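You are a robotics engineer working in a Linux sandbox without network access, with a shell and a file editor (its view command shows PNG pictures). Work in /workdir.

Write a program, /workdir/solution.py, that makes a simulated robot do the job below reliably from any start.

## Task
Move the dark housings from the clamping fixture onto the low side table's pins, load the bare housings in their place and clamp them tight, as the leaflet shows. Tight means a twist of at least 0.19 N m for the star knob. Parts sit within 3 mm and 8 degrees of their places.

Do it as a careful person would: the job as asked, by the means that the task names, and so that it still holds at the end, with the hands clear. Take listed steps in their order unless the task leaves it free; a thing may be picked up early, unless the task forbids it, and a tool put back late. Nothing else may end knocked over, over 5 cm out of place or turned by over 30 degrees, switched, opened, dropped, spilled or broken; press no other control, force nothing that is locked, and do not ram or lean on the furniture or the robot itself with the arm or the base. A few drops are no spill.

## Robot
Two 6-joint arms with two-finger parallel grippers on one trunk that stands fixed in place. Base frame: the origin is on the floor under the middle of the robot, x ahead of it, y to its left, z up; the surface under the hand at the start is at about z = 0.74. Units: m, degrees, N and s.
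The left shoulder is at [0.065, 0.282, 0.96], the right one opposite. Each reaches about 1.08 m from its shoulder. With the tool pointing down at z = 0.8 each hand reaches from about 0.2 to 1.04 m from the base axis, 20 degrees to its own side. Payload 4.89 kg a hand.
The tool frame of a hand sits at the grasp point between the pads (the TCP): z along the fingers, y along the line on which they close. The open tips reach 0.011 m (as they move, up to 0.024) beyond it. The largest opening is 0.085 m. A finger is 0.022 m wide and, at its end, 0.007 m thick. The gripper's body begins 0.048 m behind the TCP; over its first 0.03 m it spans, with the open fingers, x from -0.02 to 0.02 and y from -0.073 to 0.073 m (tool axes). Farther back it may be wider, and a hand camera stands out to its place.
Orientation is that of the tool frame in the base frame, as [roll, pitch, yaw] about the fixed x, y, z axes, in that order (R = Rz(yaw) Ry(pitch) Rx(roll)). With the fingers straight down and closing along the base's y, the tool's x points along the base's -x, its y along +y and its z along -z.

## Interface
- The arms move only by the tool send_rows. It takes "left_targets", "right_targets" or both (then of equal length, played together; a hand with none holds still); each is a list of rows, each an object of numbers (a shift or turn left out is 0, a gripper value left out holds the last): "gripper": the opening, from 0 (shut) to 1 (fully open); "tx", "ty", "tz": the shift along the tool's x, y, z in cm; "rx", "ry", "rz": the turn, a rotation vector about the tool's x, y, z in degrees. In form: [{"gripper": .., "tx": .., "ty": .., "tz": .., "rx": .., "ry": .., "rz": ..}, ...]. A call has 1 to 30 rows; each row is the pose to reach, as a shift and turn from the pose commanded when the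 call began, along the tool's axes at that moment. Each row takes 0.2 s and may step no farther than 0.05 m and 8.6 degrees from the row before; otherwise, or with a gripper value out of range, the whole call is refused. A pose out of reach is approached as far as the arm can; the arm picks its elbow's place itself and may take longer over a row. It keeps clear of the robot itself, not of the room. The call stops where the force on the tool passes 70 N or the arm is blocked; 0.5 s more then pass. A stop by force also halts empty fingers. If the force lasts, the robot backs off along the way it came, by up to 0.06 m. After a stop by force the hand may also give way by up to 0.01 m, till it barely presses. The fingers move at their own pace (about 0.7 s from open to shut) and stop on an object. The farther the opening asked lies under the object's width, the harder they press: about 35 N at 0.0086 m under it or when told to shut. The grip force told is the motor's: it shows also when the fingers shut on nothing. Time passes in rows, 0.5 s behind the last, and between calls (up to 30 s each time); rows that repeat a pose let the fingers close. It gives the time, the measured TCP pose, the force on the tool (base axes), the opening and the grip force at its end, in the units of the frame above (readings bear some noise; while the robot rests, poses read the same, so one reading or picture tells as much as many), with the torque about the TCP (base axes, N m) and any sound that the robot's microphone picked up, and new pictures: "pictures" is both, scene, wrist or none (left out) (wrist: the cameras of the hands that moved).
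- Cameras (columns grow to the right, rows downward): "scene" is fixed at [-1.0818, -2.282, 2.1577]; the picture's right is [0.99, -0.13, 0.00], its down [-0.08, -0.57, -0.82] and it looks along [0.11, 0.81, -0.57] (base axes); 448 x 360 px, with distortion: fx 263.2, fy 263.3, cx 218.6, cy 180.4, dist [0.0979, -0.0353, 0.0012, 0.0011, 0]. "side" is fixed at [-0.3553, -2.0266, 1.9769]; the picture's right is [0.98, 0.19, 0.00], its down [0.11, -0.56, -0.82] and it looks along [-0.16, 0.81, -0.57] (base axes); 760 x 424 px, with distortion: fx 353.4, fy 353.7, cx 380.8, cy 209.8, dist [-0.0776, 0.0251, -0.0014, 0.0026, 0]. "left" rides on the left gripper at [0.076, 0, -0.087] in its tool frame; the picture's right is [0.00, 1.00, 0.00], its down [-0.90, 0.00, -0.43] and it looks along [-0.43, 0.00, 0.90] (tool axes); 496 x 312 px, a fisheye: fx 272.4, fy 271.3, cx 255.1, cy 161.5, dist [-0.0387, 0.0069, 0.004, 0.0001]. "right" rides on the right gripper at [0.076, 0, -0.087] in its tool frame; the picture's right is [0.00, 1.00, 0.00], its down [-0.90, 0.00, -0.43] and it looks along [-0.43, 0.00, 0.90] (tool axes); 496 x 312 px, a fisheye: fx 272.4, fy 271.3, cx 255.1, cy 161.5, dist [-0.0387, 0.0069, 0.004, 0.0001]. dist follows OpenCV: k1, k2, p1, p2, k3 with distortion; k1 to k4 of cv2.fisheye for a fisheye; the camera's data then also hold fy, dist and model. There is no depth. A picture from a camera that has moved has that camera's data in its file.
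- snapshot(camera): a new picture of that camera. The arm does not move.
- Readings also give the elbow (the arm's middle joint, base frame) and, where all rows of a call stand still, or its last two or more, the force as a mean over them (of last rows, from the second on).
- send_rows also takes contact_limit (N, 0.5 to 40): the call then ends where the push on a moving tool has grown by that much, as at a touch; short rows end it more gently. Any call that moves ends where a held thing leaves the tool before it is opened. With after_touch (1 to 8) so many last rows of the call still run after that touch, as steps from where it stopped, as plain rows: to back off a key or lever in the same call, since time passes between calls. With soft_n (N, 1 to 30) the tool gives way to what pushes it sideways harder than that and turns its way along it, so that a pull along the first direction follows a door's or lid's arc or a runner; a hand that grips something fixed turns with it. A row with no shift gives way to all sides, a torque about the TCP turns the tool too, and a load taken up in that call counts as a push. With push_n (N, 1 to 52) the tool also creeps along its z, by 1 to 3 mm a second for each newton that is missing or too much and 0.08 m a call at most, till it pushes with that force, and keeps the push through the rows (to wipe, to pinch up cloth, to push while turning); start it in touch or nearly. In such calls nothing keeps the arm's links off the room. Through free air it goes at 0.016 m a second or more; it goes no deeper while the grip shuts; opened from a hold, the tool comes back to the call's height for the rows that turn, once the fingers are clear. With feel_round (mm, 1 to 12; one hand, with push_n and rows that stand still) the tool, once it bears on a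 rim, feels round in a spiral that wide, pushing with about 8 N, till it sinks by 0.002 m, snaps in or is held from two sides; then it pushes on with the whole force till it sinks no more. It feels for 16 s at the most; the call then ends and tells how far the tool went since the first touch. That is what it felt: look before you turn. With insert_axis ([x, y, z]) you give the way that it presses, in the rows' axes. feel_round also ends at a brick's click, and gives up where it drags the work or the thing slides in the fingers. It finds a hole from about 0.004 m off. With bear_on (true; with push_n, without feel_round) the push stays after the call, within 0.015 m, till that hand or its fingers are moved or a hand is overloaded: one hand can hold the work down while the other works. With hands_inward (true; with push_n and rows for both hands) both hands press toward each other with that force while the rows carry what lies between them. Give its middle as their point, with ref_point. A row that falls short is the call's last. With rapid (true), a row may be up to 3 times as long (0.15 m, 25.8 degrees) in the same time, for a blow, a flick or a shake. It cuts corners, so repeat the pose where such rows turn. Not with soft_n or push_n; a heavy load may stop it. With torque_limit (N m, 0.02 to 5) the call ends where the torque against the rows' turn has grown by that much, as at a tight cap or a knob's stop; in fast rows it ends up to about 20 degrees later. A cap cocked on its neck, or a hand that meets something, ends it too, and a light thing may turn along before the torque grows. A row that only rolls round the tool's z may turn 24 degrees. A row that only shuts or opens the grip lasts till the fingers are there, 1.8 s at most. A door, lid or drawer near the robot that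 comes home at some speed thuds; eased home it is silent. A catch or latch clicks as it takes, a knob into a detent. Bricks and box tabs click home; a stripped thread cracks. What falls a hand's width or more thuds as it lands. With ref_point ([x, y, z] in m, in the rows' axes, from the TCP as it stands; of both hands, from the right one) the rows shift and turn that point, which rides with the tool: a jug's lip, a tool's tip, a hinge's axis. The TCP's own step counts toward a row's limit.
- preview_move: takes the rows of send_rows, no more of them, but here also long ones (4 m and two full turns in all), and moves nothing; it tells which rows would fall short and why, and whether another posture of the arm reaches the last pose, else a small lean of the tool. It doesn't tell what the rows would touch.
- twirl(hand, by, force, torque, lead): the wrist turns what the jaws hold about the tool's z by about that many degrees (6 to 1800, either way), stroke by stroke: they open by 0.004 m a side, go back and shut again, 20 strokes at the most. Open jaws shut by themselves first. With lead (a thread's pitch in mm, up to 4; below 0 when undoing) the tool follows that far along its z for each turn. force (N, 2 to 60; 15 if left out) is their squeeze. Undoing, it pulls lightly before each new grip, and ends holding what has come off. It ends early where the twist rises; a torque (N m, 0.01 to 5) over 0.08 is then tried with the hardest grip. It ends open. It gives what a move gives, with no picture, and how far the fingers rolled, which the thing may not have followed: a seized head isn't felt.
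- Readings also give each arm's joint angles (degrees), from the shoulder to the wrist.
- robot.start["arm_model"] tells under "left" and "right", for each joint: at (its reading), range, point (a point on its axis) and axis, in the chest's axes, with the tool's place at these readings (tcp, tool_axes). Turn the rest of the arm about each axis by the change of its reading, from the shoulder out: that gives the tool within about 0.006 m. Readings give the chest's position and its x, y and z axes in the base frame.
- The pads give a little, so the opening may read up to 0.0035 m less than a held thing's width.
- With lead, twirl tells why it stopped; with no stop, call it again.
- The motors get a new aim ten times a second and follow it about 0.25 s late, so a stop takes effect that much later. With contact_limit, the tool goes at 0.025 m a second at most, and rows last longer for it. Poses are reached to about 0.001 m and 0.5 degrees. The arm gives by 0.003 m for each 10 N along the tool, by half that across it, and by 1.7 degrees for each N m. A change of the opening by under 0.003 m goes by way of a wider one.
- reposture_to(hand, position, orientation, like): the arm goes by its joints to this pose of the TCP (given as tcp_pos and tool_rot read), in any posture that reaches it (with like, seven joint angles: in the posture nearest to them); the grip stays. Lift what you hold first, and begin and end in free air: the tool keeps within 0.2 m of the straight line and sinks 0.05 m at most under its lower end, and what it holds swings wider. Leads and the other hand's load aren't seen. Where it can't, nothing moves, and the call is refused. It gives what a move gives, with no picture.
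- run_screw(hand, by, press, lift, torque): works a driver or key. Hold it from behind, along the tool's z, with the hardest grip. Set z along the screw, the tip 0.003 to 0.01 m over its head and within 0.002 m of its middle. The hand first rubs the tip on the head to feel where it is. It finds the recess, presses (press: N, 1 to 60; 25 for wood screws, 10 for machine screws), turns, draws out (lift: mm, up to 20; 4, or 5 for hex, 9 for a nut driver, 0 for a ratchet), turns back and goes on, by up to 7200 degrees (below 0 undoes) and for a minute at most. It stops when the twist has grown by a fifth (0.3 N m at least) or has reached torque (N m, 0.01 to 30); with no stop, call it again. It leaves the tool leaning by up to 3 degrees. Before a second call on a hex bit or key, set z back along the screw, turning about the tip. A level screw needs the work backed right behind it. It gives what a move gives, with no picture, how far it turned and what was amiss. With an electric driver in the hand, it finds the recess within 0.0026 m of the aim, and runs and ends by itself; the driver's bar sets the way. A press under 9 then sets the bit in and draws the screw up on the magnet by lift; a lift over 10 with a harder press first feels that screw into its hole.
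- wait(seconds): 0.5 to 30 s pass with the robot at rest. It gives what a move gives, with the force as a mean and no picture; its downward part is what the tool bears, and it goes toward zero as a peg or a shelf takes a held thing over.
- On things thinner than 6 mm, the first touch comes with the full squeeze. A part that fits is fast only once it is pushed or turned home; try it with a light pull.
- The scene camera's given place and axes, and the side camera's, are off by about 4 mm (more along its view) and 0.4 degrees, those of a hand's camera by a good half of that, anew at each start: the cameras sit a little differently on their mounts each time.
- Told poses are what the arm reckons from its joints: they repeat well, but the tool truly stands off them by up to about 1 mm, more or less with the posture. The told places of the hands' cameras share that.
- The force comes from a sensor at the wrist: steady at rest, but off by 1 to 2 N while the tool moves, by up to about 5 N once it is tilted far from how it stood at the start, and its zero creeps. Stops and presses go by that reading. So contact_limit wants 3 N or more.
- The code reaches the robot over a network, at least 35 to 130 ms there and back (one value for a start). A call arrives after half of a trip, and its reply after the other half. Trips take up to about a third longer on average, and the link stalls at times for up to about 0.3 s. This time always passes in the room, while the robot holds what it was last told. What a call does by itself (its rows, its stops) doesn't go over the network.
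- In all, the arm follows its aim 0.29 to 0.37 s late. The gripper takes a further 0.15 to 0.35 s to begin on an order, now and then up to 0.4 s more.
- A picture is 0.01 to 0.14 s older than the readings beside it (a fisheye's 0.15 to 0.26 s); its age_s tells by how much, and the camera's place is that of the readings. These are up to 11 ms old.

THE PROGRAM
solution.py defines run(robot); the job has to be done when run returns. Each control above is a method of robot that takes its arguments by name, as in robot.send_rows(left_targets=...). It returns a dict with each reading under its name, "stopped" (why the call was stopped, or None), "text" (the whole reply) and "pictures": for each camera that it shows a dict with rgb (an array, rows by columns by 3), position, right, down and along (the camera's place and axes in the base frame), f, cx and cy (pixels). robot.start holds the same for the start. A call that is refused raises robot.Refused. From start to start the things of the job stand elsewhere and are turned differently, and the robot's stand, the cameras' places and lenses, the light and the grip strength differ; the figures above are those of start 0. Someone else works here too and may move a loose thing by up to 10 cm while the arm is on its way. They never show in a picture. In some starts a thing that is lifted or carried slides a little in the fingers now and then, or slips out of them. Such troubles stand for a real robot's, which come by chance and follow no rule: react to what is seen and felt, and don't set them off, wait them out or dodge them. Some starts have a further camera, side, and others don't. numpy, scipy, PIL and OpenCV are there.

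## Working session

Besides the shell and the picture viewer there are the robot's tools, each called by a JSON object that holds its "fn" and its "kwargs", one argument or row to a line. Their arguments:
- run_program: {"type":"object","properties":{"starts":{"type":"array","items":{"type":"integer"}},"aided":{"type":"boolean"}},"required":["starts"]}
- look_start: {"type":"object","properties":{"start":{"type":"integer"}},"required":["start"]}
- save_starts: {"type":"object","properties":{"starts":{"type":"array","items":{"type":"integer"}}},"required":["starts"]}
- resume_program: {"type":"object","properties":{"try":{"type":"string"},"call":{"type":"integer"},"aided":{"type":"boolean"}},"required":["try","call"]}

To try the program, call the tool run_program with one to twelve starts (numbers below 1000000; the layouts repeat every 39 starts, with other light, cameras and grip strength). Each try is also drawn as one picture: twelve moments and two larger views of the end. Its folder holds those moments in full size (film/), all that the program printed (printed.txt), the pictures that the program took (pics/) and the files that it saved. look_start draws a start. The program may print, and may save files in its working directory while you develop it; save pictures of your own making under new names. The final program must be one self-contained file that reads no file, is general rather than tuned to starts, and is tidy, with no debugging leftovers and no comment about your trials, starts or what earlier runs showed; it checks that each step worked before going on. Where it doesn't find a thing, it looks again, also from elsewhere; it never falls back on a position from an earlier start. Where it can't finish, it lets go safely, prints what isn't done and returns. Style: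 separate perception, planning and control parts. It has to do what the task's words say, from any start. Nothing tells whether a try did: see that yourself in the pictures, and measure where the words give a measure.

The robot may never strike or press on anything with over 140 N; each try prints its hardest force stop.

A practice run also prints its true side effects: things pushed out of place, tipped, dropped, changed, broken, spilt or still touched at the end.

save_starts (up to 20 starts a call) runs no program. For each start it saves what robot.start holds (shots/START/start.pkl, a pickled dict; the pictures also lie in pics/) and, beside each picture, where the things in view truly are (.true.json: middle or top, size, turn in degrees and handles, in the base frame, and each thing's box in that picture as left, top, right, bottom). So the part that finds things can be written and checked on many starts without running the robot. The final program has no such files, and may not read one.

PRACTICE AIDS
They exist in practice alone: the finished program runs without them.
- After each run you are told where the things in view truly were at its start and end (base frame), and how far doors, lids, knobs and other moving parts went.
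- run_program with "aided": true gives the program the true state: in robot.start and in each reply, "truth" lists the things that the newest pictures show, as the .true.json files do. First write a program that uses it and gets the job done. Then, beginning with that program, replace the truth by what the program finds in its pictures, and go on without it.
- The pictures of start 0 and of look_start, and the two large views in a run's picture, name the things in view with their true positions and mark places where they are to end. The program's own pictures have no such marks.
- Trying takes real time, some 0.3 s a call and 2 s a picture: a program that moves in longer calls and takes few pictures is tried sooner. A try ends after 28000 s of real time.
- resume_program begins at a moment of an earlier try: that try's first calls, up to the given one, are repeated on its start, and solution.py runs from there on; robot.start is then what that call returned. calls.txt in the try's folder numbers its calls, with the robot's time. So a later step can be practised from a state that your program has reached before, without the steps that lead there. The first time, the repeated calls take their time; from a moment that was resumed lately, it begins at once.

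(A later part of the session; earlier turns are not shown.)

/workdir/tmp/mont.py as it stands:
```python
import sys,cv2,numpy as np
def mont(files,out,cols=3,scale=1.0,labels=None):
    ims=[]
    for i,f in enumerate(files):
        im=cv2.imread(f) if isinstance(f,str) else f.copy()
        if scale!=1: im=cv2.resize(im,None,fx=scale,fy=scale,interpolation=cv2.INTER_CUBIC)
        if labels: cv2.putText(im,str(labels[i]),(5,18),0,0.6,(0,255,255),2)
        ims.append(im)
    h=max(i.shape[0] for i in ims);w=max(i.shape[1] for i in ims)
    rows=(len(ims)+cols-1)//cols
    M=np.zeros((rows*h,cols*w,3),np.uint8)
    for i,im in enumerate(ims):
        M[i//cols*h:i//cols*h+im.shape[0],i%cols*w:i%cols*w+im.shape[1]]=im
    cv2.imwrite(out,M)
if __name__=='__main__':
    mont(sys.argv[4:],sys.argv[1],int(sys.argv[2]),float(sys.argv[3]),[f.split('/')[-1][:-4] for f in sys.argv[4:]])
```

View /workdir/tmp/a.png

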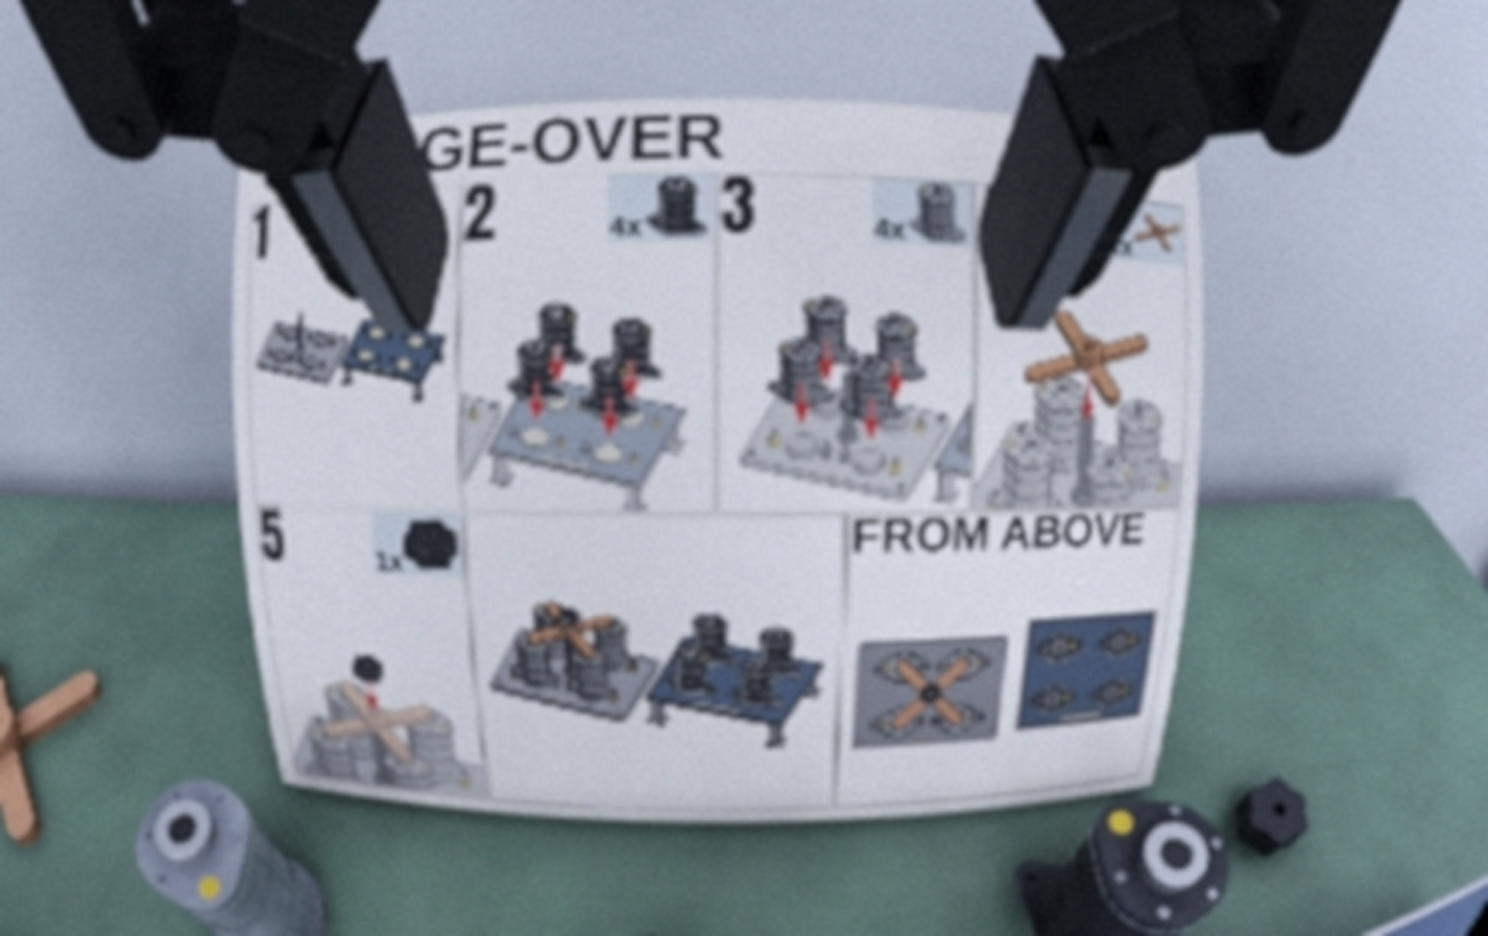

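View /workdir/tmp/b.png

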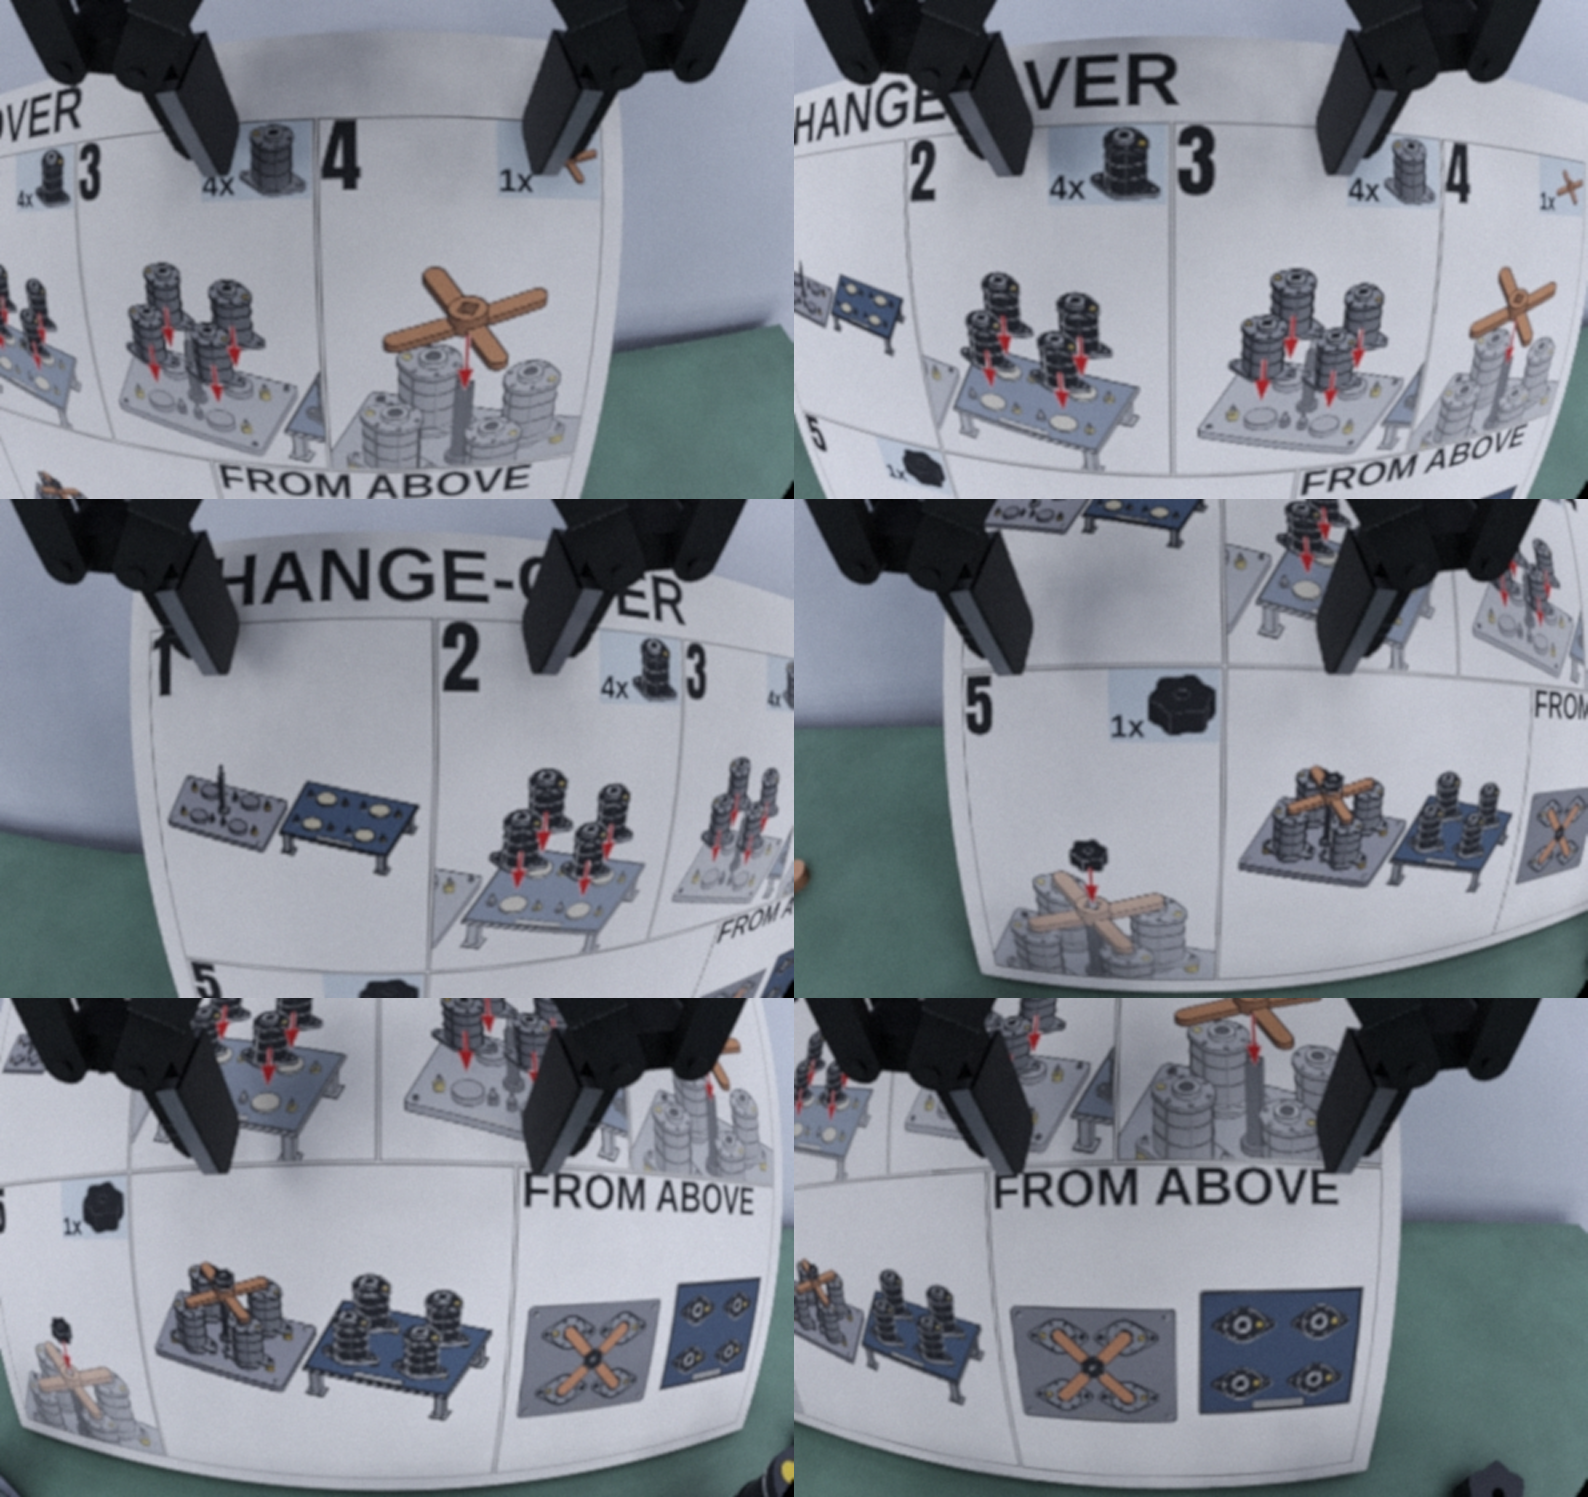

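```bash
cd /workdir; mkdir -p dev; cat > dev/ex.py <<'E'
import numpy as np, os, sys, pickle
from scipy.spatial.transform import Rotation as Rot
def pose(r,h): return np.array(r[h+'_tcp_pos']), Rot.from_euler('xyz',r[h+'_tool_rot'],degrees=True).as_matrix()
def Rz(a): return Rot.from_euler('z',a,degrees=True).as_matrix()
def Ry(a): return Rot.from_euler('y',a,degrees=True).as_matrix()
def Rx(a): return Rot.from_euler('x',a,degrees=True).as_matrix()
DOWN=np.diag([-1.,1,-1])
CAM=np.array([0.076,0,-0.087]); AL=np.array([-0.43,0,0.903])
class B:
    def __init__(s,robot): s.robot=robot; s.r=robot.start; s.log=[]
    def goto(s,h,p,R,g=None,step=0.04,hold=2,**kw):
        p0,R0=pose(s.r,h)
        d=R0.T@(np.array(p)-p0); w=Rot.from_matrix(R0.T@R).as_rotvec(degrees=True)
        n=int(max(np.linalg.norm(d)/step,np.linalg.norm(w)/8))+1
        rows=[]
        for i in range(1,n+1):
            f=i/n
            row=dict(zip(['tx','ty','tz','rx','ry','rz'],map(float,list(d*f*100)+list(w*f))))
            if g is not None: row['gripper']=g
            rows.append(row)
        rows+=[rows[-1]]*hold
        s.r=s.robot.send_rows(**{h+'_targets':rows[:30]},**kw)
        s.log.append(s.r)
        if s.r['stopped']: print('STOPPED',s.r['stopped'])
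        return s.r
    def view(s,h,target,dist,R):
        p=np.array(target)-R@AL*dist-R@CAM
        r=s.goto(h,p,R,pictures='wrist'); print(np.round(p,3),r[h+'_tcp_pos'],r[h+'_tool_rot'],r[h+'_joint angles']); return r
    def save(s): pickle.dump(s.log,open('log.pkl','wb'))
    def show(s,h): 
        r=s.r; print(r['t'],r[h+'_tcp_pos'],r[h+'_tool_rot'],'F',r[h+'_wrist_force'],r.get(h+'_mean force'),'T',r[h+'_wrist_torque'],'w',r[h+'_gripper_width'],r[h+'_finger_force'],r['stopped'])
E
cat > solution.py <<'E'
import sys; sys.path.insert(0,'/workdir/dev')
from ex import *
def run(robot):
    b=B(robot)
    F=np.array([0.575,-0.1,0.77])
    b.goto('left',[0.45,0.55,1.15],DOWN)
    b.view('right',F,0.30,Ry(20)@DOWN)
    b.view('right',F+[0,0,0.02],0.21,Ry(10)@DOWN)
    b.view('right',F+[0,0,0.05],0.24,Ry(-15)@DOWN)
    b.view('right',F+[0,0,0.09],0.20,Ry(-35)@DOWN)
    b.view('right',F+[0,0,0.11],0.14,Ry(-35)@DOWN)
    b.view('right',F+[0,0,0.13],0.14,Ry(0)@DOWN)
    b.view('right',F+[0.05,-0.05,0.01],0.22,Rz(40)@Ry(-10)@DOWN)
    S=np.array([0.585,-0.36,0.82])
    b.view('right',S,0.28,Ry(20)@DOWN)
    b.view('right',S,0.17,Ry(0)@DOWN)
    b.view('right',S+[0,0,0.02],0.22,Ry(-25)@DOWN)
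    b.view('right',S+[-0.05,0,0.02],0.3,Ry(-40)@DOWN)
    b.view('right',S+[0,0,0.02],0.22,Rz(50)@Ry(-20)@DOWN)
    b.view('right',S+[0,0,0.02],0.22,Rz(-20)@Ry(0)@DOWN)
    H=np.array([0.438,0.011,0.79])
    b.view('right',H,0.3,Ry(20)@DOWN)
    b.view('right',H,0.17,Ry(15)@DOWN)
    b.view('right',H,0.17,Ry(-15)@DOWN)
    b.view('right',H,0.17,Ry(-35)@DOWN)
    H=np.array([0.571,0.086,0.79])
    b.view('right',H,0.3,Ry(20)@DOWN)
    b.view('right',H,0.17,Ry(15)@DOWN)
    b.view('right',H,0.17,Ry(-15)@DOWN)
    b.view('right',H,0.3,Ry(0)@DOWN)
    K=np.array([0.515,-0.628,0.76])
    b.view('right',K,0.35,Ry(0)@DOWN)
    b.view('right',K,0.15,Ry(10)@DOWN)
    b.view('right',K,0.17,Ry(-20)@DOWN)
    b.view('right',K,0.35,Ry(0)@DOWN)
    K=np.array([0.508,0.292,0.76])
    b.view('left',K,0.3,Ry(20)@DOWN)
    b.view('left',K,0.15,Ry(15)@DOWN)
    b.view('left',K,0.17,Ry(-20)@DOWN)
    b.save()
E
```

```text
(no output)
```

{"fn": "run_program", "kwargs": {
  "starts": [0],
  "aided": true
}}

```text
start 0: the program ran to its end; ended at 64 s after 29 calls; force stops 0; side effects: none; picture: runs/005_start0/film.png
truly, at the start (base frame, m): small bare housing middle [0.74, 0.067, 0.782], turned -169.0 degrees; small dark housing middle [0.737, -0.34, 0.782], turned 125.0 degrees; small bare housing middle [0.734, 0.215, 0.782], turned 136.0 degrees; small dark housing middle [0.446, -0.266, 0.782], turned 91.0 degrees; small bare housing middle [0.707, -0.061, 0.782], turned -129.0 degrees; small dark housing middle [0.438, 0.011, 0.782], turned -105.0 degrees; small bare housing middle [0.571, 0.086, 0.782], turned 130.0 degrees; small dark housing middle [0.58, -0.184, 0.796], turned -95.0 degrees; clamp spider middle [0.508, 0.292, 0.75], turned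 -136.0 degrees; star knob middle [0.515, -0.628, 0.75], turned 131.0 degrees
truly, at the end (base frame, m): small bare housing middle [0.74, 0.067, 0.782], turned -169.0 degrees; small dark housing middle [0.737, -0.34, 0.782], turned 125.0 degrees; small bare housing middle [0.734, 0.215, 0.782], turned 136.0 degrees; small dark housing middle [0.446, -0.266, 0.782], turned 91.0 degrees; small bare housing middle [0.707, -0.061, 0.782], turned -129.0 degrees; small dark housing middle [0.438, 0.011, 0.782], turned -105.0 degrees; small bare housing middle [0.571, 0.086, 0.782], turned 130.0 degrees; small dark housing middle [0.58, -0.184, 0.796], turned -95.0 degrees; clamp spider middle [0.445, 0.238, 0.75], turned -136.0 degrees; star knob middle [0.515, -0.628, 0.75], turned 131.0 degrees
16.5, 90.0, 18.5]
[ 0.596 -0.174  0.887] [0.5955, -0.1739, 0.887] [180.0, 10.2, -140.0] [9.3, 18.3, 0.0, 112.0, 139.1, 84.8, -30.3]
[ 0.6   -0.36   0.991] [0.5999, -0.3605, 0.9904] [179.7, -20.0, 179.9] [-7.0, 19.3, 0.0, 86.9, 86.2, 92.1, -6.5]
[ 0.588 -0.36   0.887] [0.5881, -0.36, 0.8863] [-180.0, -0.2, 180.0] [-8.1, 14.6, 0.0, 113.6, 128.0, 90.0, -8.1]
[ 0.521 -0.36   0.933] [0.52, -0.3601, 0.9334] [-179.7, 25.1, -179.9] [-12.0, -4.8, 0.0, 138.9, 158.8, 85.3, -10.9]
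[ 0.376 -0.36   0.947] [0.4148, -0.3595, 0.9434] [179.9, 36.3, 179.9] [-21.6, -30.3, 0.0, 158.9, 162.9, 77.4, -17.6]
[ 0.549 -0.403  0.939] [0.549, -0.403, 0.9382] [179.6, 19.7, -129.9] [-23.8, 0.1, 0.0, 125.5, 130.9, 71.0, -73.1]
[ 0.568 -0.354  0.952] [0.5673, -0.3535, 0.9522] [179.8, 0.3, 159.8] [-7.8, 6.6, 0.0, 112.2, 119.2, 89.9, 12.4]
[0.451 0.011 0.981] [0.4506, 0.0109, 0.9794] [180.0, -20.2, -179.9] [30.2, 21.7, 0.0, 85.8, 89.9, 80.0, 28.5]
[0.458 0.011 0.853] [0.4584, 0.0106, 0.8538] [-180.0, -14.9, -179.8] [30.8, 27.8, 0.0, 97.4, 112.3, 82.4, 29.8]
[0.424 0.011 0.855] [0.4235, 0.0111, 0.8549] [-179.8, 15.1, -180.0] [40.4, 20.2, 0.0, 117.5, 149.2, 99.9, 39.4]
[0.402 0.011 0.846] [0.4022, 0.0113, 0.8461] [179.9, 35.0, 180.0] [48.4, 24.8, 0.0, 126.5, 176.2, 115.3, 42.7]
[0.584 0.086 0.981] [0.5846, 0.0855, 0.9808] [179.9, -19.8, 179.9] [30.0, 43.3, 0.0, 51.2, 77.2, 80.1, 28.6]
[0.591 0.086 0.853] [0.5908, 0.0856, 0.8533] [-179.6, -15.2, 179.8] [30.6, 46.3, 0.0, 65.2, 98.2, 82.6, 29.8]
[0.557 0.086 0.855] [0.5566, 0.0861, 0.8555] [179.8, 14.8, 179.9] [37.7, 35.1, 0.0, 92.5, 139.5, 98.8, 36.9]
[0.518 0.086 0.974] [0.5168, 0.0849, 0.9737] [179.8, 0.2, 179.9] [36.5, 27.2, 0.0, 81.0, 108.5, 90.0, 36.6]
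[ 0.441 -0.628  0.989] [0.4429, -0.6275, 0.9905] [-179.7, 0.1, 180.0] [-46.3, -6.6, 0.0, 119.2, 112.9, 90.1, -46.3]
[ 0.535 -0.628  0.806] [0.5342, -0.6268, 0.8054] [-180.0, -10.2, -180.0] [-35.7, 24.5, 0.0, 112.9, 129.0, 95.9, -35.3]
[ 0.495 -0.628  0.823] [0.495, -0.6284, 0.8238] [-180.0, 20.1, 180.0] [-49.8, 13.9, 0.0, 137.6, 164.8, 74.7, -48.0]
[ 0.441 -0.628  0.989] [0.4406, -0.6286, 0.9891] [179.8, -0.1, -179.8] [-46.7, -6.5, 0.0, 119.2, 112.4, 90.0, -46.9]
[0.521 0.292 0.951] [0.5219, 0.2919, 0.9501] [179.9, -19.7, -179.8] [-0.6, 12.4, 0.0, 102.2, 94.9, 90.2, -0.4]
[0.532 0.292 0.804] [0.5309, 0.2918, 0.8049] [-179.8, -15.3, -179.9] [-0.7, 23.3, 0.0, 113.5, 121.5, 90.0, -0.6]
[0.488 0.292 0.823] [0.4885, 0.2921, 0.8232] [179.7, 20.1, 179.9] [-0.8, 12.5, 0.0, 143.8, 176.3, 90.0, -0.9]
```

```bash
cd /workdir; ls runs/005_start0/pics | grep png | tr '\n' ' '; python3 - <<'E'
import sys,glob,cv2,pickle; sys.path.insert(0,'tmp')
from mont import mont
L=pickle.load(open('runs/005_start0/log.pkl','rb'))
ims=[]
for r in L:
    for c,p in r.get('pictures',{}).items(): ims.append(cv2.rotate(p['rgb'][...,::-1].copy(),cv2.ROTATE_180))
print(len(ims))
mont(ims[1:7],'tmp/a.png',2,1.6,range(1,7))
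mont(ims[7:13],'tmp/b.png',2,1.6,range(7,13))
mont([ims[i] for i in (14,15,16,18,19,22,23,26)],'tmp/c.png',2,1.6,(14,15,16,18,19,22,23,26))
E
```

```text
000_left.png 000_right.png 000_scene.png 000_side.png 002_right.png 004_right.png 005_right.png 006_right.png 008_right.png 009_right.png 010_right.png 012_right.png 013_right.png 014_right.png 016_right.png 017_right.png 018_right.png 020_right.png 021_right.png 022_right.png 024_right.png 025_right.png 026_right.png 028_right.png 029_right.png 030_right.png 032_right.png 033_right.png 034_right.png 036_left.png 037_left.png 038_left.png 28
```

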